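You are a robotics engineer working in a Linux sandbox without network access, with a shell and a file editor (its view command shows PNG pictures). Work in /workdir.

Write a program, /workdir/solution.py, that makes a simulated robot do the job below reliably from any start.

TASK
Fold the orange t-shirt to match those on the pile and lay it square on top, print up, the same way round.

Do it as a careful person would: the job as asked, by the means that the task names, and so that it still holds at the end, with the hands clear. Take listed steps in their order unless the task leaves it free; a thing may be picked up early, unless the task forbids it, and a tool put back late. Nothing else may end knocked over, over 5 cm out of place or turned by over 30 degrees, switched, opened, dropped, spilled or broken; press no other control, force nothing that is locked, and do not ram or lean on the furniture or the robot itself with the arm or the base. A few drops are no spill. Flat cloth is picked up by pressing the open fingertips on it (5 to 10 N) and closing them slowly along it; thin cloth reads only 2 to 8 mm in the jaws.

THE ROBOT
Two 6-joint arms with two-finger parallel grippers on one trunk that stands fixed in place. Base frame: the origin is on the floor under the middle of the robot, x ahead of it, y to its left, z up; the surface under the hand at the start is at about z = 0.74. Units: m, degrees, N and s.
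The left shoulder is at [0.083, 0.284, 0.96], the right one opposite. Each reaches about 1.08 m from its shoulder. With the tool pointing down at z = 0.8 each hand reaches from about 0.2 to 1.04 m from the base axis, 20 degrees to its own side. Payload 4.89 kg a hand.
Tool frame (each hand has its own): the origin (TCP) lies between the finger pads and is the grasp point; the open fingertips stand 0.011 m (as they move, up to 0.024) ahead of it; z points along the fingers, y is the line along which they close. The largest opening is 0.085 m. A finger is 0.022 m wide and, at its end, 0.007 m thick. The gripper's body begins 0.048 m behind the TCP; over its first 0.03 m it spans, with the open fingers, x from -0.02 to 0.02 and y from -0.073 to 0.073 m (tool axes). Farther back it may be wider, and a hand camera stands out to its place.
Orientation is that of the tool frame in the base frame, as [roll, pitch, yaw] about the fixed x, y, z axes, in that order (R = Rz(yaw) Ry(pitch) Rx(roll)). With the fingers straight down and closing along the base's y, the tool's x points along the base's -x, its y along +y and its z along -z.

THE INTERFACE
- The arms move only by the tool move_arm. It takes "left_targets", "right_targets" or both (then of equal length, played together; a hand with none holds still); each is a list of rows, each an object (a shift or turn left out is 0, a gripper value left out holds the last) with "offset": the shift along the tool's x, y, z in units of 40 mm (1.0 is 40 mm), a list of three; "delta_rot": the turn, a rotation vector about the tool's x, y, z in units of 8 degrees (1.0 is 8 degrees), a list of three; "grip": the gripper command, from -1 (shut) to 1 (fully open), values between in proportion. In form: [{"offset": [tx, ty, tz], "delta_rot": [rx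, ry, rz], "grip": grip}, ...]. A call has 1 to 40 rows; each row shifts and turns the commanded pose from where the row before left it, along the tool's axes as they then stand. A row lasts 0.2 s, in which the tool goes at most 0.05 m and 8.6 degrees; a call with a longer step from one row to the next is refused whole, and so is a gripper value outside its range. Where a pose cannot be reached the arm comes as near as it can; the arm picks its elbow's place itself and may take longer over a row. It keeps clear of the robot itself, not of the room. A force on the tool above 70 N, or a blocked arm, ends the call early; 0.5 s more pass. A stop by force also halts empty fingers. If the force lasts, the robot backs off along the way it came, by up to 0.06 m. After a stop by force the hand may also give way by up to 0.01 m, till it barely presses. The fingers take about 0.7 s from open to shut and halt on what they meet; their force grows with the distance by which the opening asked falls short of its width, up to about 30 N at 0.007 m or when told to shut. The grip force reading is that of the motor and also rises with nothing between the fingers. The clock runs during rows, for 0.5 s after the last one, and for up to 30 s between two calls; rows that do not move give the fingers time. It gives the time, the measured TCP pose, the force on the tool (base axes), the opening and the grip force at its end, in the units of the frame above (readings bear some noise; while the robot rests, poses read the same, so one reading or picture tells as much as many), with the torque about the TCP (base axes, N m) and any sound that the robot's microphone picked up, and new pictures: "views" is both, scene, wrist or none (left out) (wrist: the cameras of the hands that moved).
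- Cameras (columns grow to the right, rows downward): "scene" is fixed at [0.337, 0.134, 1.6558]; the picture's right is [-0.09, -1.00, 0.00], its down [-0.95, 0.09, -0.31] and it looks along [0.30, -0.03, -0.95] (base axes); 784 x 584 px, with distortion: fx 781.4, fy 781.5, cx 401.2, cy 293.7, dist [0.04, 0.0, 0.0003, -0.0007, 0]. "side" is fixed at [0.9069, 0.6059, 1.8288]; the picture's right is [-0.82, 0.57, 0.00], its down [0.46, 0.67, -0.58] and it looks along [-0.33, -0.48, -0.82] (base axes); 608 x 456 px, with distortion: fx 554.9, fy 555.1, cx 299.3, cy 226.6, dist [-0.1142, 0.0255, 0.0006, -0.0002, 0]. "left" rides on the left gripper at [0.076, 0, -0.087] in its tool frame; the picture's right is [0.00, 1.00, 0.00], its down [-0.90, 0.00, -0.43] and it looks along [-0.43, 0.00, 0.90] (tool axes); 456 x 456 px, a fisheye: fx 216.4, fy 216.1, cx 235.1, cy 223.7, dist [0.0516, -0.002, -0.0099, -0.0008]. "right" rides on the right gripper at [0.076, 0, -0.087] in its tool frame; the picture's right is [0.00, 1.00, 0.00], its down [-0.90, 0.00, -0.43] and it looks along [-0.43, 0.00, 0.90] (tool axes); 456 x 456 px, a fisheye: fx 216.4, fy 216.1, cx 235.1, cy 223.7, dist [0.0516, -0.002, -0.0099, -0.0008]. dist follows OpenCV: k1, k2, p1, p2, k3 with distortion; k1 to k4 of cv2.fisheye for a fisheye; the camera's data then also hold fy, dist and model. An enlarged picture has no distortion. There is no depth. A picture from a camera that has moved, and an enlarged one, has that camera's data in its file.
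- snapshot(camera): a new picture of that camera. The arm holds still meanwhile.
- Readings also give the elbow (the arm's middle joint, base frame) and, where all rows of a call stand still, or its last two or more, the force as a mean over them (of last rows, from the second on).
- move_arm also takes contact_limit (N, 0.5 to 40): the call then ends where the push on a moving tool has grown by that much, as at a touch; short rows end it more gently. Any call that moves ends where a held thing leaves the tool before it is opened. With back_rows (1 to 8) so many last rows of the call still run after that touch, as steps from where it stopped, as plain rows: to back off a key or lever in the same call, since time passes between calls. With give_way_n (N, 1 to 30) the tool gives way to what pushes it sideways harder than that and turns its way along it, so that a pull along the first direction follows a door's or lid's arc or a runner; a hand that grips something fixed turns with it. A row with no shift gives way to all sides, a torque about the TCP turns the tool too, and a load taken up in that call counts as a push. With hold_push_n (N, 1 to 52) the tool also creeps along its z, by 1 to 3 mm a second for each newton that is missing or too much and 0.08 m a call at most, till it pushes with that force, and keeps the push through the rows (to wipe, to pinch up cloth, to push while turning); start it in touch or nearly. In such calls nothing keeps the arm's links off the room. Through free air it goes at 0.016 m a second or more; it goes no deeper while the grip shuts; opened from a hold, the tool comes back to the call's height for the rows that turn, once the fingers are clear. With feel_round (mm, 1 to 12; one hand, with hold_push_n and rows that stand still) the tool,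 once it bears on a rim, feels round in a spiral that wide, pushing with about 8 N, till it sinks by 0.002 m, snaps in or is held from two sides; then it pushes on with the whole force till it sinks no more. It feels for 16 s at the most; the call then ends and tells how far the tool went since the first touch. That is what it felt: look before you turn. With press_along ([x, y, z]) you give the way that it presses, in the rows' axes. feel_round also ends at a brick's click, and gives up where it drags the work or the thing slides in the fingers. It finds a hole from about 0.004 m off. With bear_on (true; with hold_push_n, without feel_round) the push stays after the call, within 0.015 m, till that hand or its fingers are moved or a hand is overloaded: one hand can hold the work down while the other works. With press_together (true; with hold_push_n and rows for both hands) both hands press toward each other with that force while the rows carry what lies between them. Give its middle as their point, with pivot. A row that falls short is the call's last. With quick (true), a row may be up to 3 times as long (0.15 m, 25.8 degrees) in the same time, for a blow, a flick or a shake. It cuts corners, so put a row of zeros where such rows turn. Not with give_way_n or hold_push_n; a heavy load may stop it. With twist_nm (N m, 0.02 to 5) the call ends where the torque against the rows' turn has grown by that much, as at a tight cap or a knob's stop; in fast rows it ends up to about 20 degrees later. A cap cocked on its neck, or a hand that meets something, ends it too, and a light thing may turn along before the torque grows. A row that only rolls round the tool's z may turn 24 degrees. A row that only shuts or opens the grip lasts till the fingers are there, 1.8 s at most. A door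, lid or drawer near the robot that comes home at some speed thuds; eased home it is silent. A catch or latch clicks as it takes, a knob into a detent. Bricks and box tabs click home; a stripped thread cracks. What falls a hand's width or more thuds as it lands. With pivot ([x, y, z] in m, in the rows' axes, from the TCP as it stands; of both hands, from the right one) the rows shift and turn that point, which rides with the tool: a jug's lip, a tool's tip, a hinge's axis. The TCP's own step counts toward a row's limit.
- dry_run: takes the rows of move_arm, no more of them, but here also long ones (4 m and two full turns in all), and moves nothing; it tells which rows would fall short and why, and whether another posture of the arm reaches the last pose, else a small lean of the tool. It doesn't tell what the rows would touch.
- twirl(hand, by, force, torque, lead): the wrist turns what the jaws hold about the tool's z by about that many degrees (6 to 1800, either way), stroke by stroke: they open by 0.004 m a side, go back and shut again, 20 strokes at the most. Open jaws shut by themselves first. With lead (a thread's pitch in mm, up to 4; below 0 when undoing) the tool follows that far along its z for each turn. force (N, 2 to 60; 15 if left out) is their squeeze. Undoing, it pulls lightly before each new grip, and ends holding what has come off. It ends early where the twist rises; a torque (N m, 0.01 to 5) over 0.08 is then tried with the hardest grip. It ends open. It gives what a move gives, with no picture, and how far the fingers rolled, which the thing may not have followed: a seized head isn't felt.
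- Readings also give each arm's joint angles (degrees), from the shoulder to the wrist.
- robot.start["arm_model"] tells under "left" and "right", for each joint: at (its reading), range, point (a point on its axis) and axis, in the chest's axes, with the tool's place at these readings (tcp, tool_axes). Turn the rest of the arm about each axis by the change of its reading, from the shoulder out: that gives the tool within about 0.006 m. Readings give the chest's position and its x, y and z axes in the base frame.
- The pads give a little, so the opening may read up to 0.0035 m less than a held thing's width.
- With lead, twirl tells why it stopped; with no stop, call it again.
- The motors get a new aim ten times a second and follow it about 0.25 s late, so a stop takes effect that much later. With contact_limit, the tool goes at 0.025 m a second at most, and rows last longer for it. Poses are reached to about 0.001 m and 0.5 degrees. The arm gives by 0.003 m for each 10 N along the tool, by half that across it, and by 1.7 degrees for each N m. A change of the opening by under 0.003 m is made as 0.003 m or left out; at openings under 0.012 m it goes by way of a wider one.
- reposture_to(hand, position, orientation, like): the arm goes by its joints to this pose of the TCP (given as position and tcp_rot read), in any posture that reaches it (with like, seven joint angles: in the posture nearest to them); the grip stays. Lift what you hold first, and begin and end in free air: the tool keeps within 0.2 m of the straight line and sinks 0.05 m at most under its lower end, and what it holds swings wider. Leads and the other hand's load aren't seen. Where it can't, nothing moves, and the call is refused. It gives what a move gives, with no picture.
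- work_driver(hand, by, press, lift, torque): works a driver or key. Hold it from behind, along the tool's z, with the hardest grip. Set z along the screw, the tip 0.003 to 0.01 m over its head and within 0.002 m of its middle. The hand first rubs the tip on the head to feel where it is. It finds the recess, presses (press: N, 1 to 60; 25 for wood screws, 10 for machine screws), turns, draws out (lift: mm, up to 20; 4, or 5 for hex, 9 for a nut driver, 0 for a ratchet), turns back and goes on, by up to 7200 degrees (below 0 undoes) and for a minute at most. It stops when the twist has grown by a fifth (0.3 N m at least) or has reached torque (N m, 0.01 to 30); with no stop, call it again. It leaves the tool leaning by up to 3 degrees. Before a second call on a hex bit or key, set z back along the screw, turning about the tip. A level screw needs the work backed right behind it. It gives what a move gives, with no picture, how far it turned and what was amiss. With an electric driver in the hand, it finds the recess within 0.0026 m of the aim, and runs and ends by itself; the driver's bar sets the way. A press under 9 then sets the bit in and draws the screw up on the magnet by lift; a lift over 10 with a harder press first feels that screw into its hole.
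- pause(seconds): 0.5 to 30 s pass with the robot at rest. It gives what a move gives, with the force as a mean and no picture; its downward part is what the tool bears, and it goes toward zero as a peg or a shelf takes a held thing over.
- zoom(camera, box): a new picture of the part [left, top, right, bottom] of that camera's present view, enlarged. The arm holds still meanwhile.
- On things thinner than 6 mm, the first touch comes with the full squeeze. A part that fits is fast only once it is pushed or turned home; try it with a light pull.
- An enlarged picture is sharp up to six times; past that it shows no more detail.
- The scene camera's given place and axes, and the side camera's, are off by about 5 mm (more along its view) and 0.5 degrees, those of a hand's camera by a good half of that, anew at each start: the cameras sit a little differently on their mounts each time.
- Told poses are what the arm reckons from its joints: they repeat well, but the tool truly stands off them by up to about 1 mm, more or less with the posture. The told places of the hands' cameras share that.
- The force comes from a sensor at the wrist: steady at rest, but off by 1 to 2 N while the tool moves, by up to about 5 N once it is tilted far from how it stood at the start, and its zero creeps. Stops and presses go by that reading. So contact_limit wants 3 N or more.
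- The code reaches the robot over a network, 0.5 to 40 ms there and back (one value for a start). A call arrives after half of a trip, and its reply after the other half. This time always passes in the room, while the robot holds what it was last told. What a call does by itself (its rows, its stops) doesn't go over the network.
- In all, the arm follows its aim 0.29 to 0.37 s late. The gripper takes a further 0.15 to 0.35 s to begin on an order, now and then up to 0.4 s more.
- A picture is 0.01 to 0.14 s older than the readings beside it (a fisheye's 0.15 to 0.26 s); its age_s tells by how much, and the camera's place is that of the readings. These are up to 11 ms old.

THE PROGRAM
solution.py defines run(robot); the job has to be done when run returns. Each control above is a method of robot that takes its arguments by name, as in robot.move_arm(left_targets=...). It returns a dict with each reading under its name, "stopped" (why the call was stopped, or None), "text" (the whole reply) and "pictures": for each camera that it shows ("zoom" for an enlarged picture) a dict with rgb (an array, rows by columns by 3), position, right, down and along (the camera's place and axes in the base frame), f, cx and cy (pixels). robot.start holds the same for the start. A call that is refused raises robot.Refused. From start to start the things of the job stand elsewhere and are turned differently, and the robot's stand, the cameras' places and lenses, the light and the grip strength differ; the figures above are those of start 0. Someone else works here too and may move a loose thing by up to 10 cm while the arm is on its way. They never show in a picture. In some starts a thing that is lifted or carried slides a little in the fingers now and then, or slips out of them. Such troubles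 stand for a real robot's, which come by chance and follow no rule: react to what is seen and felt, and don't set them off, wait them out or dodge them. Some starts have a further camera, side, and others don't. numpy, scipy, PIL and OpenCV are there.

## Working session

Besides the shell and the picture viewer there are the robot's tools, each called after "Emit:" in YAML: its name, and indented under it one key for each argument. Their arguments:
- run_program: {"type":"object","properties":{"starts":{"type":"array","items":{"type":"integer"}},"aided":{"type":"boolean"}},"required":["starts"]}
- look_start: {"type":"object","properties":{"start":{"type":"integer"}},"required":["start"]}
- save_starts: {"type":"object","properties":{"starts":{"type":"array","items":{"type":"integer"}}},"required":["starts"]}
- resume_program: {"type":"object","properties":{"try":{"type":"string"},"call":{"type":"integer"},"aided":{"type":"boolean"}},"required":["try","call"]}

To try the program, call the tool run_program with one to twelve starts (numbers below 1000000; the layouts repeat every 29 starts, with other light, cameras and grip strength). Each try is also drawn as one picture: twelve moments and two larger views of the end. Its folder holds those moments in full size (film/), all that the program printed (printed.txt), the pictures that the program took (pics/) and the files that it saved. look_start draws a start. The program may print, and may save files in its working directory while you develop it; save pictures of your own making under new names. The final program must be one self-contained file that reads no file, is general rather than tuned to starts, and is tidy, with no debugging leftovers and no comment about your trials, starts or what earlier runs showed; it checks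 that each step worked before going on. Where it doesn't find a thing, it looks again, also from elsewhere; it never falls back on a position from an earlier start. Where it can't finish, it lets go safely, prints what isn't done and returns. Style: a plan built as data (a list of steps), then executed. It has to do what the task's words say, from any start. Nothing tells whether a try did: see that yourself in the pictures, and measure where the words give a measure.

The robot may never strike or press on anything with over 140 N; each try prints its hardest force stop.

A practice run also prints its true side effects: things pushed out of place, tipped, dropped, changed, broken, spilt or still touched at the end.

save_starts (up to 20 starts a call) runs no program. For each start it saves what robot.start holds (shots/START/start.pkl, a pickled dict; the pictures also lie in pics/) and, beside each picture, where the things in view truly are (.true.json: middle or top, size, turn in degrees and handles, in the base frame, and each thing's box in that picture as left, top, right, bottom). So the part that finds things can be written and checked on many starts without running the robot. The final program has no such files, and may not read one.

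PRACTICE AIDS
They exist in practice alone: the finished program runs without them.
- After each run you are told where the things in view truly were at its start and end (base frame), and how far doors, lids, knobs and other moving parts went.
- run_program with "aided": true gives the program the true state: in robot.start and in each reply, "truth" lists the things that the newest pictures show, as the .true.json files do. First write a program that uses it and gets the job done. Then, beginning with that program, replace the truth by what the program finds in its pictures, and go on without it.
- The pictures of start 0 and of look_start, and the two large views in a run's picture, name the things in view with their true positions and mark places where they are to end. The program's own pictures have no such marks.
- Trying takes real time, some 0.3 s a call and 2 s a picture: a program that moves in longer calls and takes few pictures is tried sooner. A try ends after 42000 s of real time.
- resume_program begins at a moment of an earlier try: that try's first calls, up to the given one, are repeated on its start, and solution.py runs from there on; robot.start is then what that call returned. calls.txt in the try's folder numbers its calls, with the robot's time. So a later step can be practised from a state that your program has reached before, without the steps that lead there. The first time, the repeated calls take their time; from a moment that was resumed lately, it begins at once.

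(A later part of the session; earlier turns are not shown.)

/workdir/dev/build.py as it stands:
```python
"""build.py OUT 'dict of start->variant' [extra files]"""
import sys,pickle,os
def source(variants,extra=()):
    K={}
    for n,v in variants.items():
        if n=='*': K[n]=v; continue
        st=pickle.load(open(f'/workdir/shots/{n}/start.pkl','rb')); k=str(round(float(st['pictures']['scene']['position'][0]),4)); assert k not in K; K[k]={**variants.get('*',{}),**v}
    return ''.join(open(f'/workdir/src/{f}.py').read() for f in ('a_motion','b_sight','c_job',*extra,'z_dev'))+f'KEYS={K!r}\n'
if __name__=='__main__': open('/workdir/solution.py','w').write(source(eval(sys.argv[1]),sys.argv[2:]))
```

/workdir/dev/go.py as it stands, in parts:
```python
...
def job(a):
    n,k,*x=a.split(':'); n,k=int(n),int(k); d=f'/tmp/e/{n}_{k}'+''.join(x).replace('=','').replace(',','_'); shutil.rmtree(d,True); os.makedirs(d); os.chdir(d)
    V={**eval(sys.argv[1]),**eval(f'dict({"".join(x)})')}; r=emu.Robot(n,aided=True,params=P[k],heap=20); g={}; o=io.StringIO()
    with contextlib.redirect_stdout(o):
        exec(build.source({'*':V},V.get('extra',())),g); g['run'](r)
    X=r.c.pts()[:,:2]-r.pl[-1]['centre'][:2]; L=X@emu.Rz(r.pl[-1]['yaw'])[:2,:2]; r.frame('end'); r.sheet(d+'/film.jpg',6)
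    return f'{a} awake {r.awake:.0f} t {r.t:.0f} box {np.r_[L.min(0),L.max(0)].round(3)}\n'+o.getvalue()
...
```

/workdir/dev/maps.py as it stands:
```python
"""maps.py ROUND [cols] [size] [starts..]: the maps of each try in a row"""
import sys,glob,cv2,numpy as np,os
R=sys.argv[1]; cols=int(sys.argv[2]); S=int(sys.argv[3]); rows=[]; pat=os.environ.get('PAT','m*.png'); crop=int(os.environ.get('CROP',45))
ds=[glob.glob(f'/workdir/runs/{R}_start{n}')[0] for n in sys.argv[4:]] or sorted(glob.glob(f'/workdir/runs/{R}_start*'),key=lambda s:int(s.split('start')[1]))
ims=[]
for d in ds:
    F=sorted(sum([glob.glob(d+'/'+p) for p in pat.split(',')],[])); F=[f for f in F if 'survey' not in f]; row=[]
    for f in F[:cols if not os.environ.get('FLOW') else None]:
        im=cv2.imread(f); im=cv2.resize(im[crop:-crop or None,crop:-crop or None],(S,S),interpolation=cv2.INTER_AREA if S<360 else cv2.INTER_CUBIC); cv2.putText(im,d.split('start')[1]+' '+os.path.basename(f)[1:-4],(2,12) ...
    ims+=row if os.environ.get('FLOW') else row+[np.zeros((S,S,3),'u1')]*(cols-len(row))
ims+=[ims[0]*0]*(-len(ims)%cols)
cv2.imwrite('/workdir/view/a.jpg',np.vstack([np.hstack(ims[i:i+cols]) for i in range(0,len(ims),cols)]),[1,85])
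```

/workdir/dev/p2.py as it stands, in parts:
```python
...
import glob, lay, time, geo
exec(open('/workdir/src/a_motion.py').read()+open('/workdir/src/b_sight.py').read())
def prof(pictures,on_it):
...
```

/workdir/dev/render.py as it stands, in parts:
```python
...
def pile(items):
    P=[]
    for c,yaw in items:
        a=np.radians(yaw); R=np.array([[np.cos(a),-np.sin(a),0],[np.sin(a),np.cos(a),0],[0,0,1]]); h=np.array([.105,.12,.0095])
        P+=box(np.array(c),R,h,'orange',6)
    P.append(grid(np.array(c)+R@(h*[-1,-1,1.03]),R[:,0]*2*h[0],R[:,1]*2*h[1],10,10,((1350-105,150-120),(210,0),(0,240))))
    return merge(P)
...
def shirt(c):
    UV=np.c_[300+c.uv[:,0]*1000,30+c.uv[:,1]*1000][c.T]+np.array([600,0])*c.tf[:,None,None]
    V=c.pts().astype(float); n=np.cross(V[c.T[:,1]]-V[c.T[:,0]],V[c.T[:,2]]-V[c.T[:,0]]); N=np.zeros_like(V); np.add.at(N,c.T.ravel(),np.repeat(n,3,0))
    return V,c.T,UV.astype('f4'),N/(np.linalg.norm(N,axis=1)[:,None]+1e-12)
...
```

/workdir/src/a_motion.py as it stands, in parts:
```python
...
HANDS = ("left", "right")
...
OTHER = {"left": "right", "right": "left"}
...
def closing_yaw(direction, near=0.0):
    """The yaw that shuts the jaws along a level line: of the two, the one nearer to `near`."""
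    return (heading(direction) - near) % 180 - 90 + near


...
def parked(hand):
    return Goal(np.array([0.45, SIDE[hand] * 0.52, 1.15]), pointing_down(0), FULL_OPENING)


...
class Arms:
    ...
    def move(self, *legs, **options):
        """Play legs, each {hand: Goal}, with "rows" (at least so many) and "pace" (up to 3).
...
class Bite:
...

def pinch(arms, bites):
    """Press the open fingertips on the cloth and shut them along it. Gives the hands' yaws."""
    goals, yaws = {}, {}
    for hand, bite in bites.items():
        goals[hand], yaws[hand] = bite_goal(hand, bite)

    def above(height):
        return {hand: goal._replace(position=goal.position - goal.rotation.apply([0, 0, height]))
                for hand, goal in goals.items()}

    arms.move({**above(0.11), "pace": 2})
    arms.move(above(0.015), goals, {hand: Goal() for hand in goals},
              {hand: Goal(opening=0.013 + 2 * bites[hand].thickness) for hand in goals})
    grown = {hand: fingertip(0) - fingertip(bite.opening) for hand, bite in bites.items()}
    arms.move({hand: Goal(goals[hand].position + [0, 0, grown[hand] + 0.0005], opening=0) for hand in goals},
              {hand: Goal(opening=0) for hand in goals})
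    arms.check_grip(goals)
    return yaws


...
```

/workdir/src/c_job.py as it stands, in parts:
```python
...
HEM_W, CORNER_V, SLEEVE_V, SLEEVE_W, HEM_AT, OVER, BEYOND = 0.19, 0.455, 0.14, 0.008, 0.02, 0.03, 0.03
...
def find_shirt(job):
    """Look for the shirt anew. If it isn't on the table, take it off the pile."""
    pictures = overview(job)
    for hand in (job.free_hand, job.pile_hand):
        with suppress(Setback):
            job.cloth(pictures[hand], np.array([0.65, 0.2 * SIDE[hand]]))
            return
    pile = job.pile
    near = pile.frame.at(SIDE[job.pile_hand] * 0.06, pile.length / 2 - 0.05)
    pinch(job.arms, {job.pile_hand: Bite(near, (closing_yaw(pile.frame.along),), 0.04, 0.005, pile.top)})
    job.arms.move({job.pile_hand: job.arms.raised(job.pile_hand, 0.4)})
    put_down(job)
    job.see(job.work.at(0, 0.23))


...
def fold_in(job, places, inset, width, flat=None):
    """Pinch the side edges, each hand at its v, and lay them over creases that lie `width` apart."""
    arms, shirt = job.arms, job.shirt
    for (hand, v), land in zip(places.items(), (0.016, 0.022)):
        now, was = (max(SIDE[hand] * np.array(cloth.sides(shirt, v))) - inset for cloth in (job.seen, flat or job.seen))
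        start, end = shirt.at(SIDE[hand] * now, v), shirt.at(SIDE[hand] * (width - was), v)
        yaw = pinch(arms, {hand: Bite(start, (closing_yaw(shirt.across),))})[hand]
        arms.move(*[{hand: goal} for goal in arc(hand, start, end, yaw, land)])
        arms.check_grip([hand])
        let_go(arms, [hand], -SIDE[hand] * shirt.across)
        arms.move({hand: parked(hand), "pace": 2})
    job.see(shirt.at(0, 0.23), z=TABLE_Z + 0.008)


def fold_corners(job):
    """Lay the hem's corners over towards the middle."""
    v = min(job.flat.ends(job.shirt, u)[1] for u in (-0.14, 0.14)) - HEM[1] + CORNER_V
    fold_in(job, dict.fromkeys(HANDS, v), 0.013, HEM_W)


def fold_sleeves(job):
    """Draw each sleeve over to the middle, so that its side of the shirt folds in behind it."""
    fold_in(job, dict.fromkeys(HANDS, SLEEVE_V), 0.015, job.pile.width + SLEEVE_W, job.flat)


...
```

View /workdir/view/a.jpg

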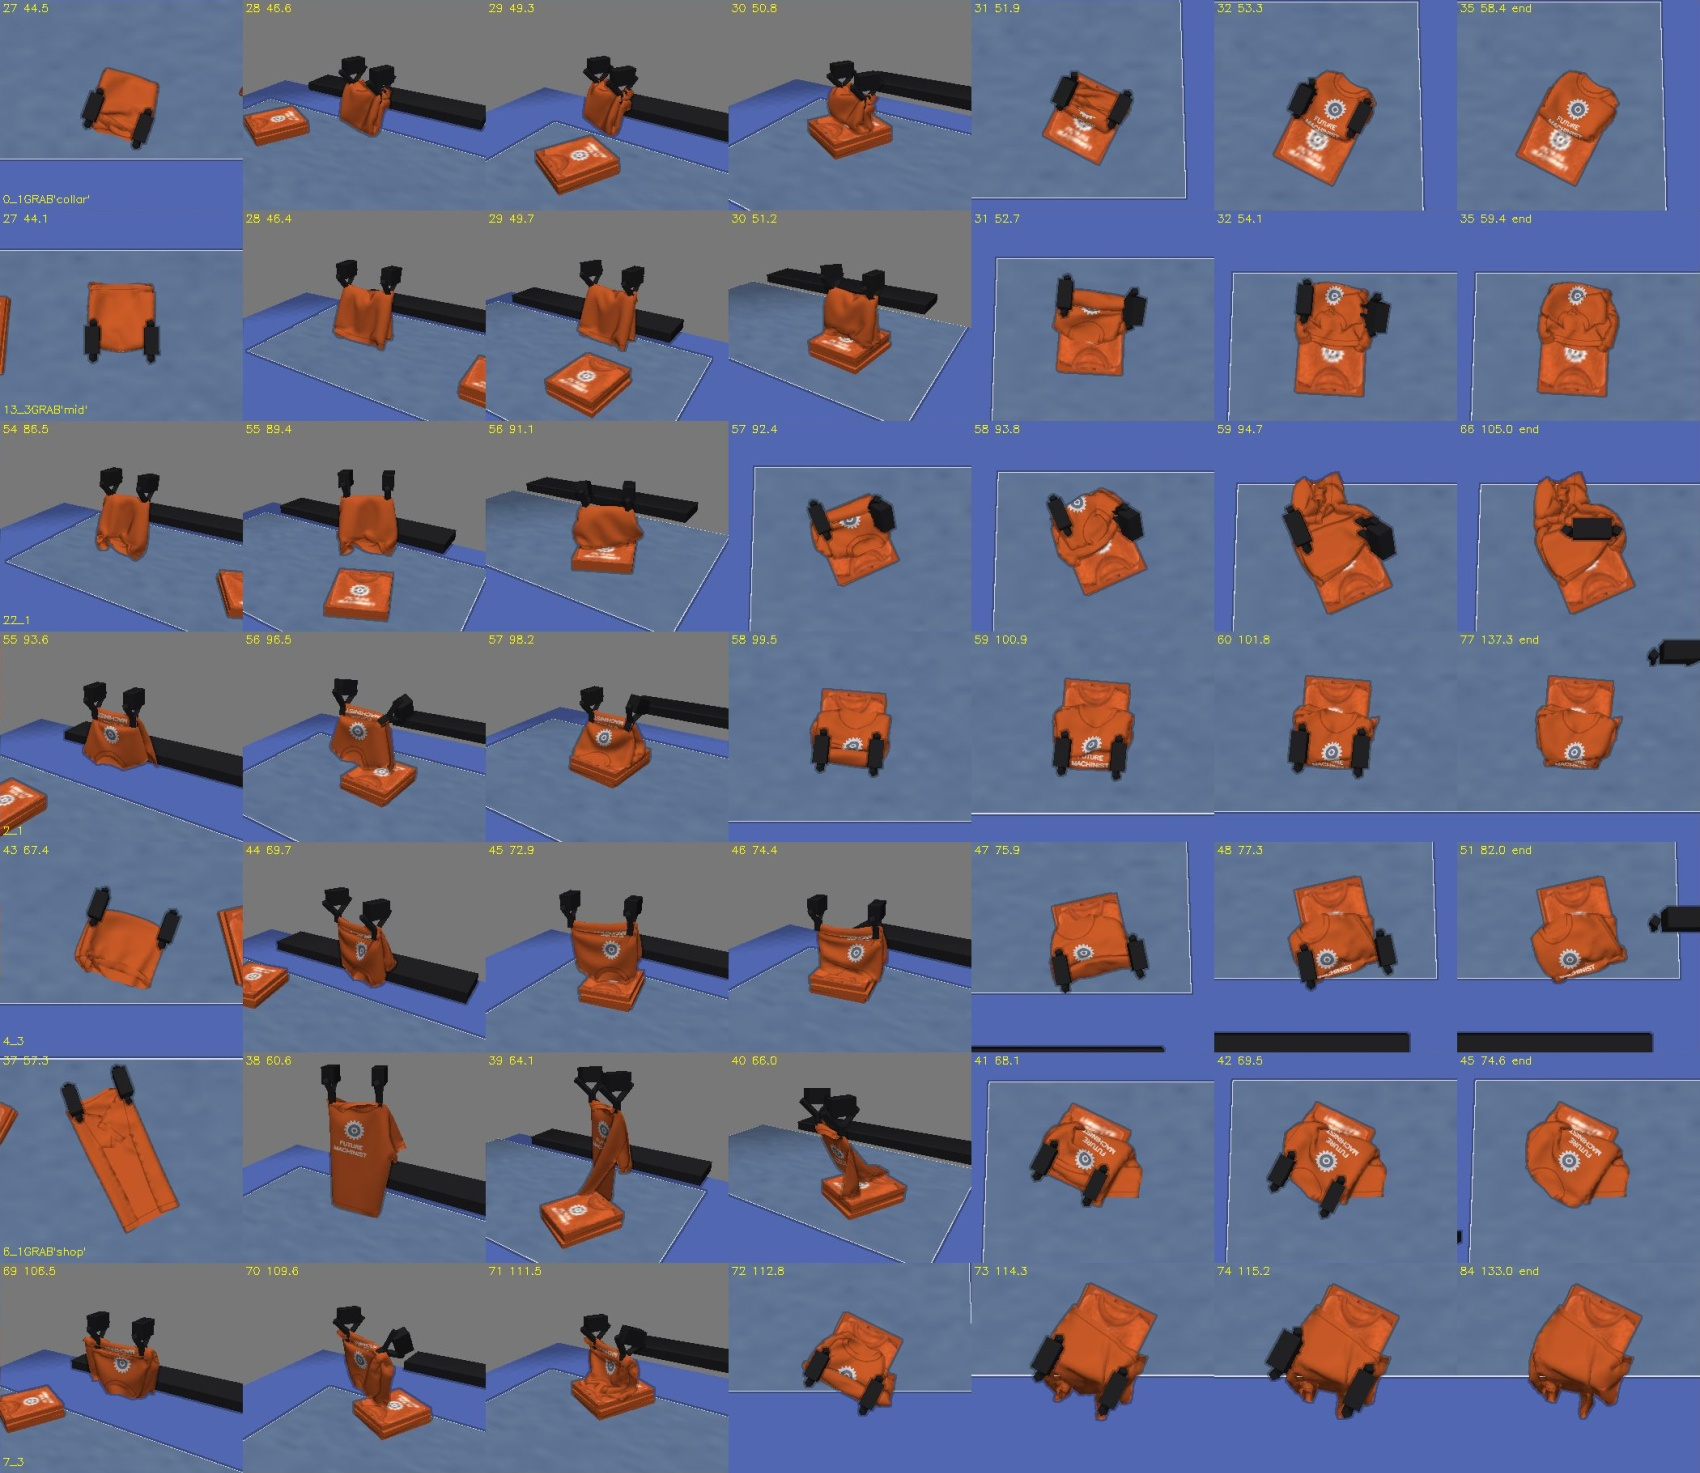

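```bash
cd /workdir && rm -rf /tmp/e/* && python3 - <<'E'
p='/workdir/src/c_job.py'; s=open(p).read()
s=s.replace("(closing_yaw(shirt.across),))})[hand]","(closing_yaw(shirt.across),))}, alone=True)[hand]").replace('''        arms.move({hand: parked(hand), "pace": 2})
''','')
s=s.replace("dict.fromkeys(HANDS, v)","{job.free_hand: v, job.pile_hand: v}").replace("dict.fromkeys(HANDS, SLEEVE_V)","{job.free_hand: SLEEVE_V, job.pile_hand: SLEEVE_V}")
s=s.replace("0.04, 0.005, pile.top)})","0.04, 0.005, pile.top)}, alone=True)")
open(p,'w').write(s)
p='/workdir/src/a_motion.py'; s=open(p).read()
s=s.replace("def pinch(arms, bites):","def pinch(arms, bites, alone=False):").replace('''shut them along it. Gives the hands' yaws."""''','''shut them along it. Gives the hands' yaws.

    With `alone`, the other hand goes out of the way.
    """''').replace('''    arms.move({**above(0.11), "pace": 2})''','''    away = {OTHER[hand]: parked(OTHER[hand]) for hand in bites if alone}
    arms.move({**above(0.11), **away, "pace": 2})''')
open(p,'w').write(s)
E
python3 dev/go.py "dict(setbacks=1,lenient=('evenly','square','flat on'),tmax=75)" 3:3 23:1 2>&1 | cut -c1-200 | tail -30; grep -h -A12 Traceback /tmp/e/*/log.txt; grep -h '^==\|SETB' /tmp/e/*/log.txt | tr '\n' ' '
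```

```text
3:3 awake 66 t 93 box [-0.717 -0.227 -0.285  0.239]

23:1 awake 65 t 91 box [-0.694 -0.127 -0.24   0.352]

== survey == take_tip == take_opposite_tip == lay_out == lay_out == pull_straight == check_flat == fold_corners == fold_sleeves == survey == take_tip == take_opposite_tip == lay_out == lay_out == pull_straight == check_flat == fold_corners == fold_sleeves 
```

```bash
cd /workdir && cp -r src dev/src_013 && python3 dev/build.py "{'*':dict(setbacks=3,tmax=290,lenient=('evenly','square on','flat on'),views=('stack',),side=('stack',)), 2:dict(HEM_W=.17), 22:dict(HEM_W=.17), 10:dict(HEM_W=.17), 12:dict(HEM_W=.17,CORNER_V=.42), 23:dict(HEM_W=.17,CORNER_V=.42), 25:dict(CORNER_V=.42), 1:dict(CORNER_V=.42), 17:dict(HEM_W=.205), 15:dict(HEM_W=.205,CORNER_V=.42)}" && python3 -c "import ast;ast.parse(open('solution.py').read())"
```

```text
(no output)
```

Emit:
run_program:
  starts: [1,2,3,7,10,12,15,17,22,23,25,27]
  aided: true

```text
start 1: the program ran to its end; ended at 181 s after 99 calls; force stops 0; side effects: none; picture: runs/013_start1/film.png
truly, at the start (base frame, m): orange t-shirt middle [0.744, 0.036, 0.766], its own corners (two of the hem, then the upper outer ends) [[0.796, 0.067, 0.746], [0.776, 0.017, 0.742], [0.73, 0.068, 0.741], [0.766, -0.108, 0.747]], the middle of its top edge [0.71, -0.007, 0.742], 20% lying open; folded orange t-shirt middle [0.693, 0.375, 0.792], turned 119.0 degrees; folded orange t-shirt middle [0.692, 0.369, 0.771], turned 120.0 degrees; folded orange t-shirt middle [0.693, 0.377, 0.75], turned 118.0 degrees
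truly, at the end (base frame, m): orange t-shirt middle [0.721, 0.387, 0.817], its own corners (two of the hem, then the upper outer ends) [[0.657, 0.296, 0.81], [0.591, 0.375, 0.811], [0.72, 0.402, 0.807], [0.746, 0.339, 0.813]], the middle of its top edge [0.601, 0.327, 0.804], 27% lying open
The shirt is folded and lies on the pile.

start 2: the program ran to its end; ended at 302 s after 148 calls; force stops 0; side effects: none; picture: runs/013_start2/film.png
truly, at the start (base frame, m): orange t-shirt middle [0.691, -0.075, 0.766], its own corners (two of the hem, then the upper outer ends) [[0.631, -0.078, 0.746], [0.672, -0.043, 0.742], [0.688, -0.11, 0.741], [0.739, 0.063, 0.747]], the middle of its top edge [0.742, -0.053, 0.742], 20% lying open; folded orange t-shirt middle [0.795, -0.507, 0.792], turned -95.0 degrees; folded orange t-shirt middle [0.799, -0.505, 0.771], turned -94.0 degrees; folded orange t-shirt middle [0.793, -0.513, 0.75], turned -97.0 degrees
truly, at the end (base frame, m): orange t-shirt middle [0.634, 0.039, 0.753], its own corners (two of the hem, then the upper outer ends) [[0.491, 0.05, 0.756], [0.506, 0.021, 0.774], [0.641, 0.01, 0.759], [0.628, 0.092, 0.757]], the middle of its top edge [0.539, 0.039, 0.742], 25% lying open
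Couldn't lay it out: the shirt hasn't come open.
Couldn't lay it out: the shirt hasn't come open.
Couldn't have the pile within reach: stopped in row 2 (right hand): the arm was blocked; the commanded pose is now the measured one.
Couldn't have the pile within reach: stopped in row 3 (right hand): the arm was blocked; the commanded pose is now the measured one.
Not done: have the pile within reach, take the folded shirt, lay it on the pile, check the pile, leave the pile in its place.

start 3: the program ran to its end; ended at 183 s after 99 calls; force stops 0; side effects: none; picture: runs/013_start3/film.png
truly, at the start (base frame, m): orange t-shirt middle [0.732, 0.102, 0.766], its own corners (two of the hem, then the upper outer ends) [[0.684, 0.068, 0.746], [0.699, 0.119, 0.742], [0.749, 0.072, 0.741], [0.699, 0.244, 0.747]], the middle of its top edge [0.763, 0.148, 0.742], 20% lying open; folded orange t-shirt middle [0.652, -0.329, 0.792], turned -102.0 degrees; folded orange t-shirt middle [0.656, -0.333, 0.771], turned -100.0 degrees; folded orange t-shirt middle [0.65, -0.337, 0.75], turned -103.0 degrees
truly, at the end (base frame, m): orange t-shirt middle [0.638, -0.322, 0.814], its own corners (two of the hem, then the upper outer ends) [[0.785, -0.232, 0.783], [0.744, -0.452, 0.808], [0.624, -0.336, 0.812], [0.662, -0.284, 0.812]], the middle of its top edge [0.75, -0.347, 0.808], 30% lying open
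The shirt is folded and lies on the pile.

start 7: the program ran to its end; ended at 293 s after 148 calls; force stops 0; side effects: show tee is still touched; picture: runs/013_start7/film.png
truly, at the start (base frame, m): orange t-shirt middle [0.776, 0.001, 0.766], its own corners (two of the hem, then the upper outer ends) [[0.731, -0.039, 0.746], [0.741, 0.014, 0.742], [0.796, -0.028, 0.741], [0.728, 0.139, 0.747]], the middle of its top edge [0.802, 0.05, 0.742], 20% lying open; folded orange t-shirt middle [0.778, -0.434, 0.792], turned -117.0 degrees; folded orange t-shirt middle [0.784, -0.429, 0.771], turned -115.0 degrees; folded orange t-shirt middle [0.776, -0.431, 0.75], turned -118.0 degrees
truly, at the end (base frame, m): orange t-shirt middle [0.689, 0.011, 0.754], its own corners (two of the hem, then the upper outer ends) [[0.718, 0.085, 0.766], [0.642, 0.267, 0.76], [0.813, -0.001, 0.742], [0.731, -0.12, 0.741]], the middle of its top edge [0.663, -0.183, 0.741], 33% lying open; folded orange t-shirt middle [0.776, -0.431, 0.75], turned -118.0 degrees; folded orange t-shirt middle [0.784, -0.429, 0.771], turned -115.0 degrees; folded orange t-shirt middle [0.778, -0.434, 0.792], turned -117.0 degrees
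Couldn't fold the hem up: the cloth lies out of the right hand's reach.
Couldn't lay it out: the shirt hasn't come open.
Couldn't lay it out: the shirt hasn't come open.

start 10: the program ran to its end; ended at 251 s after 133 calls; force stops 0; side effects: none; picture: runs/013_start10/film.png
truly, at the start (base frame, m): orange t-shirt middle [0.749, 0.018, 0.766], its own corners (two of the hem, then the upper outer ends) [[0.69, 0.017, 0.746], [0.732, 0.05, 0.742], [0.746, -0.017, 0.741], [0.802, 0.154, 0.747]], the middle of its top edge [0.801, 0.039, 0.742], 20% lying open; folded orange t-shirt middle [0.78, -0.391, 0.792], turned -81.0 degrees; folded orange t-shirt middle [0.786, -0.38, 0.771], turned -80.0 degrees; folded orange t-shirt middle [0.782, -0.387, 0.75], turned -83.0 degrees
truly, at the end (base frame, m): orange t-shirt middle [0.732, -0.385, 0.802], its own corners (two of the hem, then the upper outer ends) [[0.893, -0.314, 0.81], [0.858, -0.463, 0.808], [0.681, -0.497, 0.741], [0.739, -0.275, 0.748]], the middle of its top edge [0.831, -0.409, 0.815], 33% lying open
Couldn't survey the table: the pile is out of reach.
The shirt is folded and lies on the pile.

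start 12: the program ran to its end; ended at 176 s after 99 calls; force stops 0; side effects: none; picture: runs/013_start12/film.png
truly, at the start (base frame, m): orange t-shirt middle [0.555, 0.023, 0.766], its own corners (two of the hem, then the upper outer ends) [[0.495, 0.025, 0.746], [0.539, 0.056, 0.742], [0.55, -0.012, 0.741], [0.614, 0.156, 0.747]], the middle of its top edge [0.607, 0.041, 0.742], 20% lying open; folded orange t-shirt middle [0.605, -0.363, 0.792], turned -59.0 degrees; folded orange t-shirt middle [0.606, -0.357, 0.771], turned -58.0 degrees; folded orange t-shirt middle [0.605, -0.365, 0.75], turned -60.0 degrees
truly, at the end (base frame, m): orange t-shirt middle [0.575, -0.372, 0.816], its own corners (two of the hem, then the upper outer ends) [[0.655, -0.286, 0.81], [0.692, -0.33, 0.807], [0.593, -0.392, 0.811], [0.574, -0.329, 0.814]], the middle of its top edge [0.689, -0.313, 0.806], 26% lying open; folded orange t-shirt middle [0.605, -0.363, 0.792], turned -59.0 degrees; folded orange t-shirt middle [0.606, -0.357, 0.771], turned -58.0 degrees
The shirt is folded and lies on the pile.

start 15: the program ran to its end; ended at 189 s after 99 calls; force stops 0; side effects: none; picture: runs/013_start15/film.png
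truly, at the start (base frame, m): orange t-shirt middle [0.747, 0.092, 0.766], its own corners (two of the hem, then the upper outer ends) [[0.689, 0.077, 0.746], [0.721, 0.12, 0.742], [0.752, 0.058, 0.741], [0.765, 0.237, 0.747]], the middle of its top edge [0.792, 0.125, 0.742], 20% lying open; folded orange t-shirt middle [0.739, -0.34, 0.792], turned -104.0 degrees; folded orange t-shirt middle [0.744, -0.344, 0.771], turned -103.0 degrees; folded orange t-shirt middle [0.737, -0.346, 0.75], turned -106.0 degrees
truly, at the end (base frame, m): orange t-shirt middle [0.723, -0.339, 0.815], its own corners (two of the hem, then the upper outer ends) [[0.873, -0.255, 0.787], [0.826, -0.446, 0.809], [0.721, -0.366, 0.808], [0.766, -0.287, 0.807]], the middle of its top edge [0.823, -0.389, 0.818], 30% lying open
The shirt is folded and lies on the pile.

start 17: the program ran to its end; ended at 171 s after 99 calls; force stops 0; side effects: none; picture: runs/013_start17/film.png
truly, at the start (base frame, m): orange t-shirt middle [0.568, -0.011, 0.766], its own corners (two of the hem, then the upper outer ends) [[0.509, -0.018, 0.746], [0.547, 0.02, 0.742], [0.569, -0.046, 0.741], [0.607, 0.13, 0.747]], the middle of its top edge [0.617, 0.015, 0.742], 20% lying open; folded orange t-shirt middle [0.511, -0.285, 0.792], turned -77.0 degrees; folded orange t-shirt middle [0.517, -0.274, 0.771], turned -76.0 degrees; folded orange t-shirt middle [0.513, -0.281, 0.75], turned -79.0 degrees
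truly, at the end (base frame, m): orange t-shirt middle [0.504, -0.293, 0.814], its own corners (two of the hem, then the upper outer ends) [[0.559, -0.152, 0.749], [0.638, -0.359, 0.799], [0.532, -0.313, 0.81], [0.518, -0.24, 0.807]], the middle of its top edge [0.631, -0.277, 0.803], 32% lying open; folded orange t-shirt middle [0.511, -0.285, 0.792], turned -77.0 degrees
The shirt is folded and lies on the pile.

start 22: the program ran to its end; ended at 209 s after 124 calls; force stops 0; side effects: none; picture: runs/013_start22/film.png
truly, at the start (base frame, m): orange t-shirt middle [0.744, -0.046, 0.766], its own corners (two of the hem, then the upper outer ends) [[0.8, -0.025, 0.746], [0.771, -0.071, 0.742], [0.735, -0.012, 0.741], [0.739, -0.192, 0.747]], the middle of its top edge [0.702, -0.082, 0.742], 21% lying open; folded orange t-shirt middle [0.72, 0.418, 0.792], turned 113.0 degrees; folded orange t-shirt middle [0.717, 0.412, 0.771], turned 114.0 degrees
truly, at the end (base frame, m): orange t-shirt middle [0.747, 0.414, 0.815], its own corners (two of the hem, then the upper outer ends) [[0.687, 0.298, 0.808], [0.635, 0.387, 0.806], [0.732, 0.433, 0.817], [0.748, 0.344, 0.817]], the middle of its top edge [0.62, 0.369, 0.804], 28% lying open
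The shirt is folded and lies on the pile.

start 23: the program ran to its end; ended at 176 s after 99 calls; force stops 0; side effects: none; picture: runs/013_start23/film.png
truly, at the start (base frame, m): orange t-shirt middle [0.719, 0.055, 0.766], its own corners (two of the hem, then the upper outer ends) [[0.778, 0.056, 0.746], [0.736, 0.022, 0.742], [0.722, 0.09, 0.741], [0.666, -0.081, 0.747]], the middle of its top edge [0.667, 0.034, 0.742], 21% lying open; folded orange t-shirt middle [0.737, 0.377, 0.792], turned 78.0 degrees; folded orange t-shirt middle [0.732, 0.381, 0.771], turned 79.0 degrees; folded orange t-shirt middle [0.738, 0.385, 0.75], turned 77.0 degrees
truly, at the end (base frame, m): orange t-shirt middle [0.741, 0.374, 0.818], its own corners (two of the hem, then the upper outer ends) [[0.647, 0.312, 0.807], [0.653, 0.437, 0.811], [0.718, 0.408, 0.812], [0.704, 0.316, 0.814]], the middle of its top edge [0.621, 0.419, 0.8], 28% lying open
The shirt is folded and lies on the pile.

start 25: the program ran to its end; ended at 209 s after 123 calls; force stops 0; side effects: none; picture: runs/013_start25/film.png
truly, at the start (base frame, m): orange t-shirt middle [0.738, 0.009, 0.766], its own corners (two of the hem, then the upper outer ends) [[0.68, -0.005, 0.746], [0.714, 0.037, 0.742], [0.743, -0.025, 0.741], [0.76, 0.154, 0.747]], the middle of its top edge [0.784, 0.041, 0.742], 20% lying open; folded orange t-shirt middle [0.761, -0.403, 0.792], turned -99.0 degrees; folded orange t-shirt middle [0.766, -0.405, 0.771], turned -98.0 degrees; folded orange t-shirt middle [0.76, -0.412, 0.75], turned -101.0 degrees
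truly, at the end (base frame, m): orange t-shirt middle [0.722, -0.394, 0.816], its own corners (two of the hem, then the upper outer ends) [[0.875, -0.352, 0.808], [0.848, -0.446, 0.81], [0.697, -0.43, 0.824], [0.706, -0.352, 0.814]], the middle of its top edge [0.824, -0.407, 0.827], 27% lying open
The shirt is folded and lies on the pile.

start 27: the program ran to its end; ended at 178 s after 99 calls; force stops 0; side effects: none; picture: runs/013_start27/film.png
truly, at the start (base frame, m): orange t-shirt middle [0.392, -0.023, 0.766], its own corners (two of the hem, then the upper outer ends) [[0.35, -0.066, 0.746], [0.356, -0.012, 0.742], [0.414, -0.049, 0.741], [0.331, 0.111, 0.747]], the middle of its top edge [0.413, 0.029, 0.742], 20% lying open; folded orange t-shirt middle [0.406, -0.336, 0.792], turned -99.0 degrees; folded orange t-shirt middle [0.411, -0.339, 0.771], turned -98.0 degrees; folded orange t-shirt middle [0.404, -0.346, 0.75], turned -101.0 degrees
truly, at the end (base frame, m): orange t-shirt middle [0.374, -0.335, 0.817], its own corners (two of the hem, then the upper outer ends) [[0.504, -0.227, 0.79], [0.457, -0.421, 0.806], [0.371, -0.344, 0.819], [0.397, -0.279, 0.815]], the middle of its top edge [0.507, -0.369, 0.804], 30% lying open; folded orange t-shirt middle [0.406, -0.336, 0.792], turned -99.0 degrees; folded orange t-shirt middle [0.411, -0.339, 0.771], turned -98.0 degrees; folded orange t-shirt middle [0.404, -0.346, 0.75], turned -101.0 degrees
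The shirt is folded and lies on the pile.
```

```bash
cd /workdir && PAT='m*check_flat.png,m*fold_*.png,m*even*.png,m*bundle.png,m999*' python3 dev/maps.py 013 5 250 1 3 12 15 17 22
```

```text
(no output)
```

View /workdir/view/a.jpg

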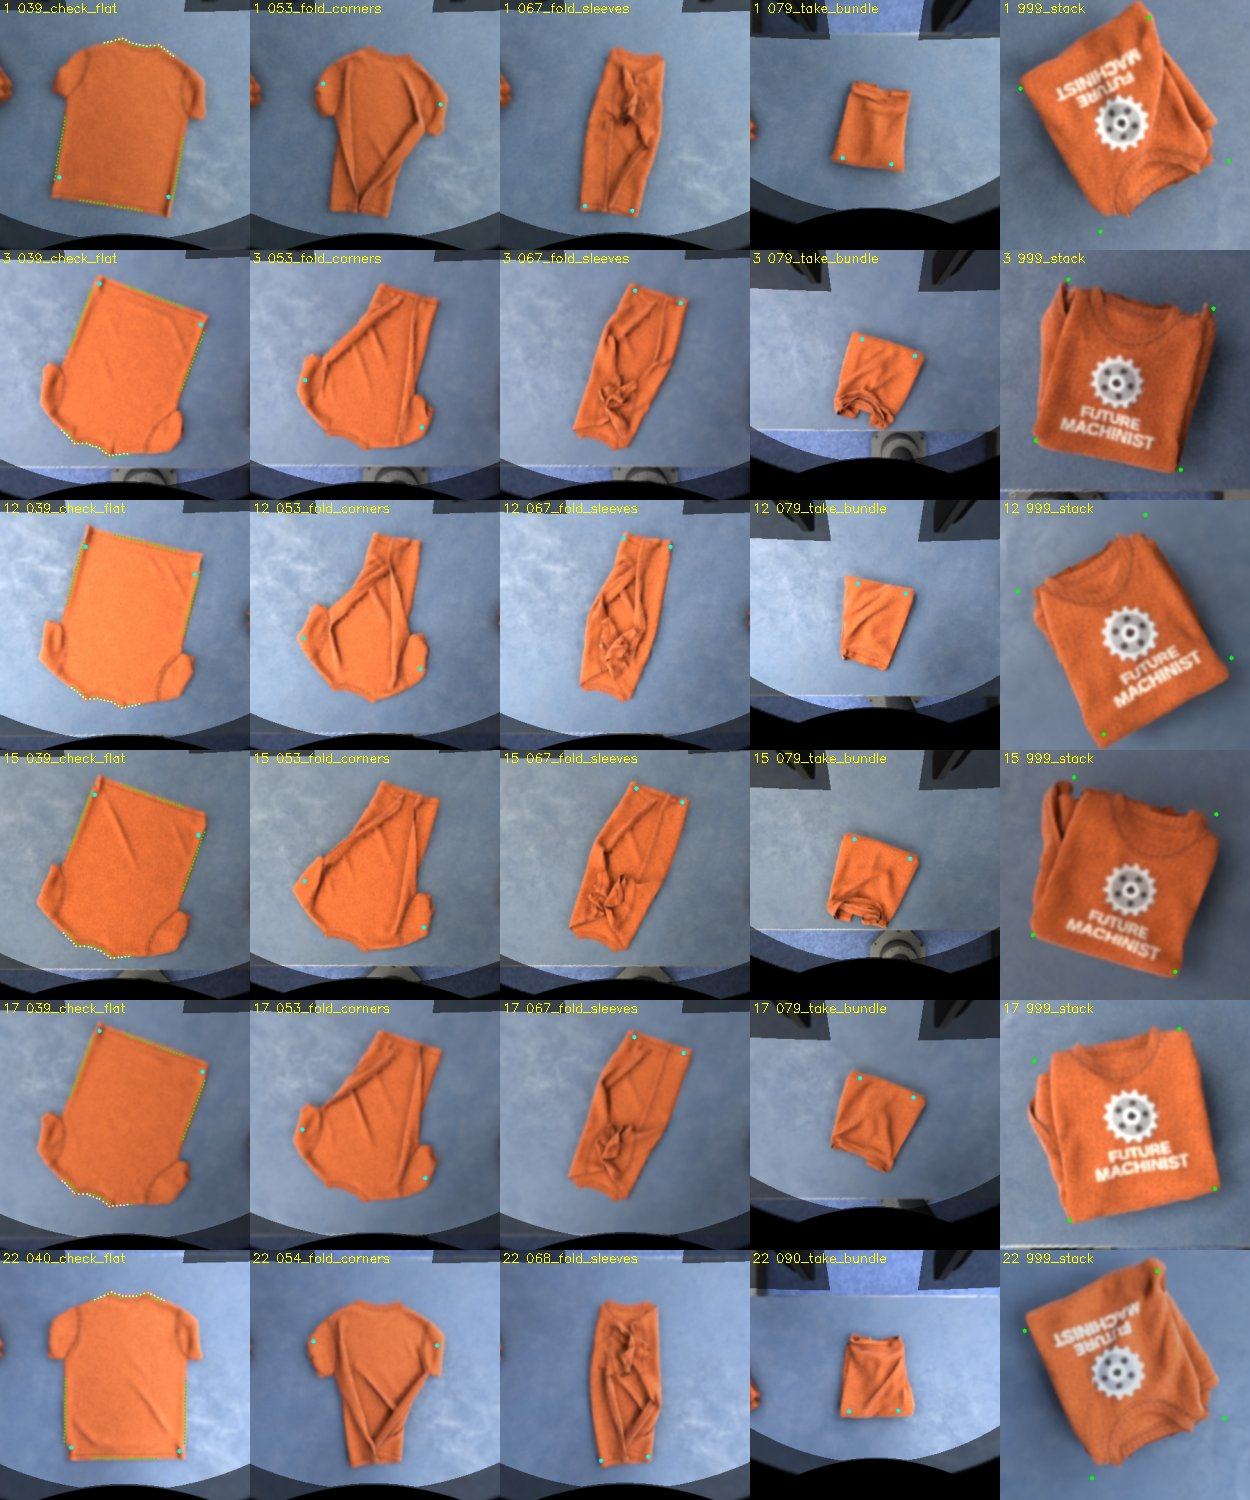

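```bash
cd /workdir && python3 dev/fin.py 013 5 330 1 3 10 12 15 17 22 23 25 27; for n in 1 3 10 12 15 17 22 23 25 27; do echo "-- $n"; grep -h 'bundle \[\|stack rise\|pushed\|  now \|SETBACK' runs/013_start$n/log.txt | cut -c1-150; done
```

```text
-- 1
     now [0.691, 0.374] 29.0 [0.212, 0.236, 0.8, 0.01]
     bundle [0.094, -0.087, 0.011, 0.244]
     stack rise 0.036 gear [0.002, -0.005] turn -2.0 out [-0.003, 0.013, -0.001, 0.028]
SETBACK check_stack the shirt doesn't lie square on the pile None
-- 3
     now [0.647, -0.334] 168.5 [0.213, 0.237, 0.793, 0.009]
     bundle [0.096, -0.113, -0.018, 0.224]
     stack rise 0.028 gear [0.008, 0.002] turn -1.5 out [0.025, 0.01, 0.003, 0.009]
SETBACK check_stack the shirt doesn't lie square on the pile None
-- 10
SETBACK survey the pile is out of reach None
     pushed [-0.03, -0.001] [-0.041, 0.011] -4.5
     now [0.732, -0.381] 176.5 [0.214, 0.234, 0.795, -0.016]
     bundle [0.147, -0.13, -0.028, 0.216]
     stack rise 0.024 gear [-0.012, 0.044] turn -3.0 out [0.019, 0.027, 0.011, 0.017]
SETBACK check_stack the shirt doesn't lie square on the pile None
     pushed [0.041, -0.003] [0.024, -0.008] -3.0
     stack rise 0.024 gear [-0.01, 0.046] turn -3.0 out [0.019, 0.023, 0.009, 0.019]
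SETBACK check_stack the shirt doesn't lie square on the pile None
-- 12
     now [0.6, -0.364] 211.0 [0.215, 0.24, 0.796, 0.009]
     bundle [0.095, -0.083, 0.002, 0.241]
     stack rise 0.04 gear [0.001, 0.005] turn -1.5 out [0.016, -0.007, -0.005, 0.024]
-- 15
     now [0.737, -0.344] 165.5 [0.212, 0.235, 0.798, 0.01]
     bundle [0.115, -0.103, -0.023, 0.215]
     stack rise 0.028 gear [-0.012, 0.007] turn -5.0 out [0.034, 0.017, -0.003, 0.01]
SETBACK check_stack the shirt doesn't lie square on the pile None
-- 17
     now [0.51, -0.29] 192.5 [0.213, 0.236, 0.795, 0.01]
     bundle [0.114, -0.1, 0.018, 0.25]
     stack rise 0.032 gear [-0.011, -0.019] turn -2.5 out [0.024, 0.017, 0.009, 0.008]
-- 22
     pushed [-0.037, -0.016] [-0.032, -0.022] 3.0
     now [0.688, 0.397] 26.0 [0.209, 0.233, 0.795, 0.009]
     bundle [0.092, -0.092, 0.013, 0.24]
     stack rise 0.03 gear [0.007, -0.007] turn -1.0 out [-0.004, 0.014, 0.001, 0.022]
     pushed [0.035, 0.017] [0.03, 0.01] -1.5
     stack rise 0.028 gear [0.007, -0.004] turn -1.0 out [-0.004, 0.014, -0.002, 0.025]
-- 23
     now [0.737, 0.38] 348.5 [0.215, 0.239, 0.791, 0.01]
     bundle [0.09, -0.098, 0.004, 0.24]
     stack rise 0.044 gear [0.009, -0.023] turn -3.5 out [0.004, 0.014, 0.007, 0.004]
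-- 25
     pushed [-0.049, 0.008] [-0.052, 0.008] 0.5
     now [0.708, -0.397] 171.0 [0.211, 0.234, 0.795, 0.01]
     bundle [0.104, -0.106, -0.022, 0.206]
     stack rise 0.032 gear [0.001, 0.031] turn -3.0 out [0.008, -0.002, 0.001, 0.024]
SETBACK check_stack the shirt doesn't lie square on the pile None
     pushed [0.052, -0.008] [0.045, -0.003] 2.0
     stack rise 0.03 gear [0.0, 0.034] turn -3.0 out [0.006, -0.002, -0.002, 0.027]
SETBACK check_stack the shirt doesn't lie square on the pile None
-- 27
     now [0.401, -0.342] 170.5 [0.212, 0.235, 0.802, 0.009]
     bundle [0.099, -0.095, 0.007, 0.242]
     stack rise 0.038 gear [-0.007, -0.004] turn -3.5 out [0.019, 0.007, 0.001, 0.025]
```

View /workdir/view/a.jpg

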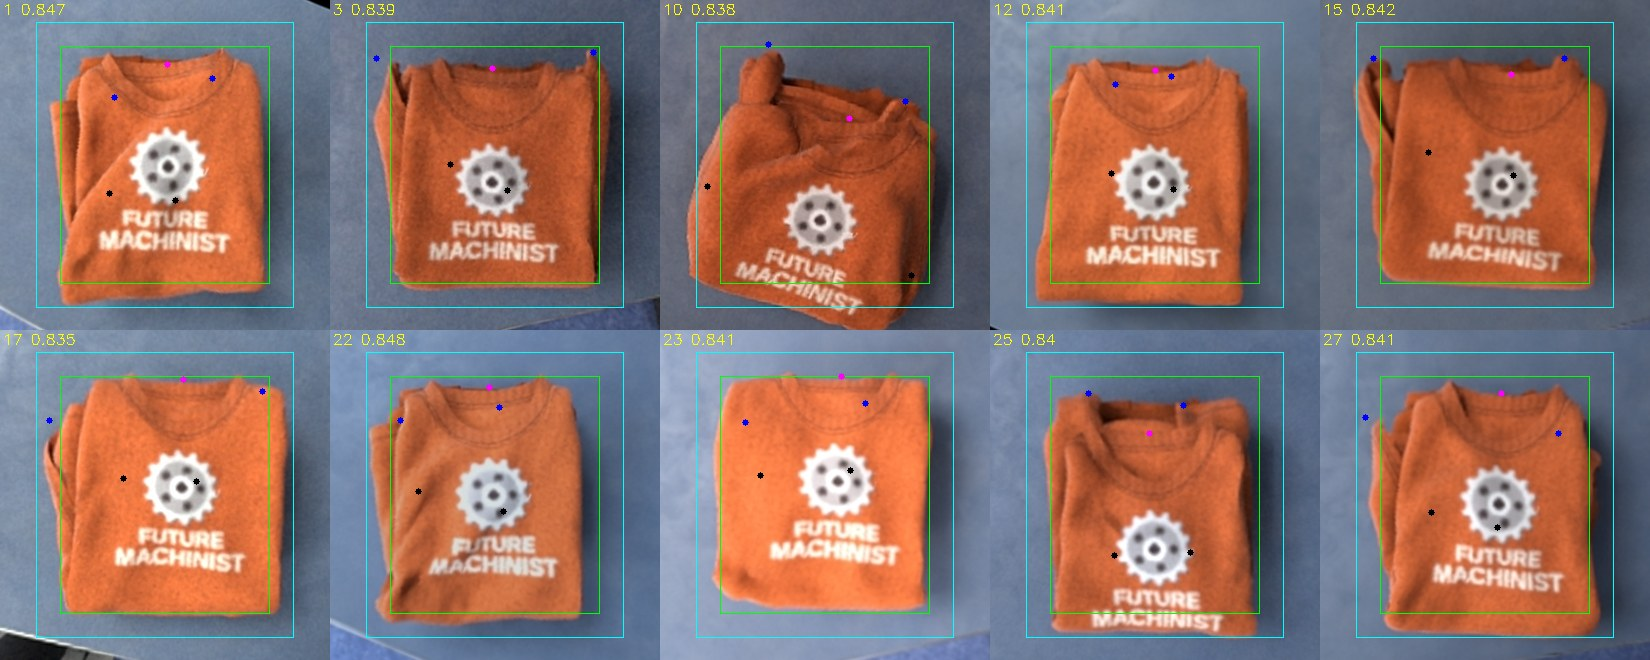

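```bash
cd /workdir && grep -v 'tee \[\|truepile\|misfit\|area' runs/013_start2/log.txt | sed -n '/== draw_pile_near/,$p' | cut -c1-190 | head -24; echo; head -32 runs/013_start10/log.txt | grep -v 'tee \[' | cut -c1-160; FLOW=1 PAT='m*tip.png,m*lay_out.png' python3 dev/maps.py 013 8 200 2 7
```

```text
== draw_pile_near
#126 [5583] t=259.6 n=7 L [0.448, 0.519, 1.151] F[0.0, -1.0, 0.0] w84.8/0 R [0.866, -0.353, 1.074] F[-0.0, -0.0, -0.0] w85.2/0 
#127 snapshot {'camera': 'right'}
#128 [5587] t=261.1 n=3 L [0.45, 0.52, 1.15] F[0.0, -0.0, 1.0] w84.8/0 R [0.866, -0.512, 1.074] F[-0.0, -0.0, 0.0] w85.2/0 
#129 snapshot {'camera': 'right'}
#130 [5608] t=269.6 n=3 L [0.45, 0.52, 1.15] F[0.0, 0.0, 1.0] w84.8/0 R [0.868, -0.35, 1.072] F[0.0, -0.0, 0.0] w85.2/0 
#131 snapshot {'camera': 'right'}
#132 [5612] t=271.0 n=3 L [0.45, 0.52, 1.15] F[0.0, -0.0, 1.0] w84.8/0 R [0.867, -0.512, 1.073] F[-0.0, 0.0, -0.0] w85.2/0 
#133 snapshot {'camera': 'right'}
#134 [5619] t=274.4 n=11 R [0.776, -0.674, 0.894] F[1.0, 0.0, -1.0] w60.4/0 
     > the right forearm leant on something, up to 18 N
#135 [5624] t=276.1 n=15 R [0.776, -0.664, 0.885] F[1.0, -1.0, -1.0] w60.4/0 stopped in row 2 (right hand): the arm was blocked; the commanded pose
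     > the right forearm leant on something, up to 33 N
     > stops so far: 1
SETBACK draw_pile_near stopped in row 2 (right hand): the arm was blocked; the commanded pose is now the measured one None
#136 [5630] t=278.4 n=8 L [0.45, 0.52, 1.15] F[0.0, -1.0, 0.0] w84.8/0 R [0.449, -0.52, 1.15] F[0.0, 0.0, -1.0] w85.2/0 
     > stops so far: 1
== draw_pile_near
#137 [5634] t=280.4 n=6 L [0.45, 0.52, 1.15] F[0.0, -1.0, 1.0] w84.8/0 R [0.868, -0.35, 1.073] F[-0.0, -1.0, -0.0] w85.2/0 
     > stops so far: 1
#138 snapshot {'camera': 'right'}
#139 [5639] t=281.9 n=3 L [0.45, 0.52, 1.15] F[0.0, -1.0, 1.0] w84.8/0 R [0.868, -0.512, 1.073] F[0.0, -0.0, -0.0] w85.2/0 
     > stops so far: 1
#140 snapshot {'camera': 'right'}

variant {'setbacks': 3, 'tmax': 290, 'lenient': ('evenly', 'square on', 'flat on'), 'views': ('stack',), 'side': ('stack',), 'HEM_W': 0.17}
== survey
#1 [5] t=2.4 n=8 L [0.55, 0.35, 1.3] F[0.0, 0.0, 0.0] w85.2/0 R [0.55, -0.35, 1.3] F[0.0, 0.0, 0.0] w85.2/0 
#2 snapshot {'camera': 'left'}
#3 snapshot {'camera': 'right'}
#4 [13] t=4.9 n=5 L [0.45, 0.52, 1.15] F[0.0, 1.0, -0.0] w85.2/0 R [0.836, -0.229, 1.073] F[0.0, 0.0, -0.0] w85.2/0 
#5 snapshot {'camera': 'right'}
     truepile [0.78, -0.391, 0.792] -81.0
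     truepile [0.786, -0.38, 0.771] -80.0
     truepile [0.782, -0.387, 0.75] -83.0
#6 [17] t=6.2 n=3 L [0.45, 0.52, 1.15] F[0.0, 0.0, -0.0] w85.2/0 R [0.836, -0.391, 1.074] F[0.0, 0.0, 0.0] w85.2/0 
#7 snapshot {'camera': 'right'}
     truepile [0.78, -0.391, 0.792] -81.0
     truepile [0.786, -0.38, 0.771] -80.0
     truepile [0.782, -0.387, 0.75] -83.0
     area 0.0207 print 0.0000 [0.779, 0.055]
SETBACK survey the pile is out of reach None
#8 [70] t=22.2 n=6 L [0.45, 0.52, 1.15] F[0.0, 0.0, 0.0] w85.2/0 R [0.45, -0.519, 1.149] F[0.0, -0.0, 0.0] w85.2/0 
== survey
#9 [78] t=24.7 n=9 L [0.65, 0.25, 1.299] F[0.0, 0.0, 0.0] w85.2/0 R [0.65, -0.25, 1.3] F[-0.0, -0.0, -0.0] w85.2/0 
#10 snapshot {'camera': 'left'}
#11 snapshot {'camera': 'right'}
#12 [87] t=27.0 n=5 L [0.449, 0.52, 1.15] F[0.0, -0.0, 0.0] w85.2/0 R [0.836, -0.225, 1.073] F[0.0, 0.0, -0.0] w85.2/0 
#13 snapshot {'camera': 'right'}
     truepile [0.78, -0.391, 0.792] -81.0
```

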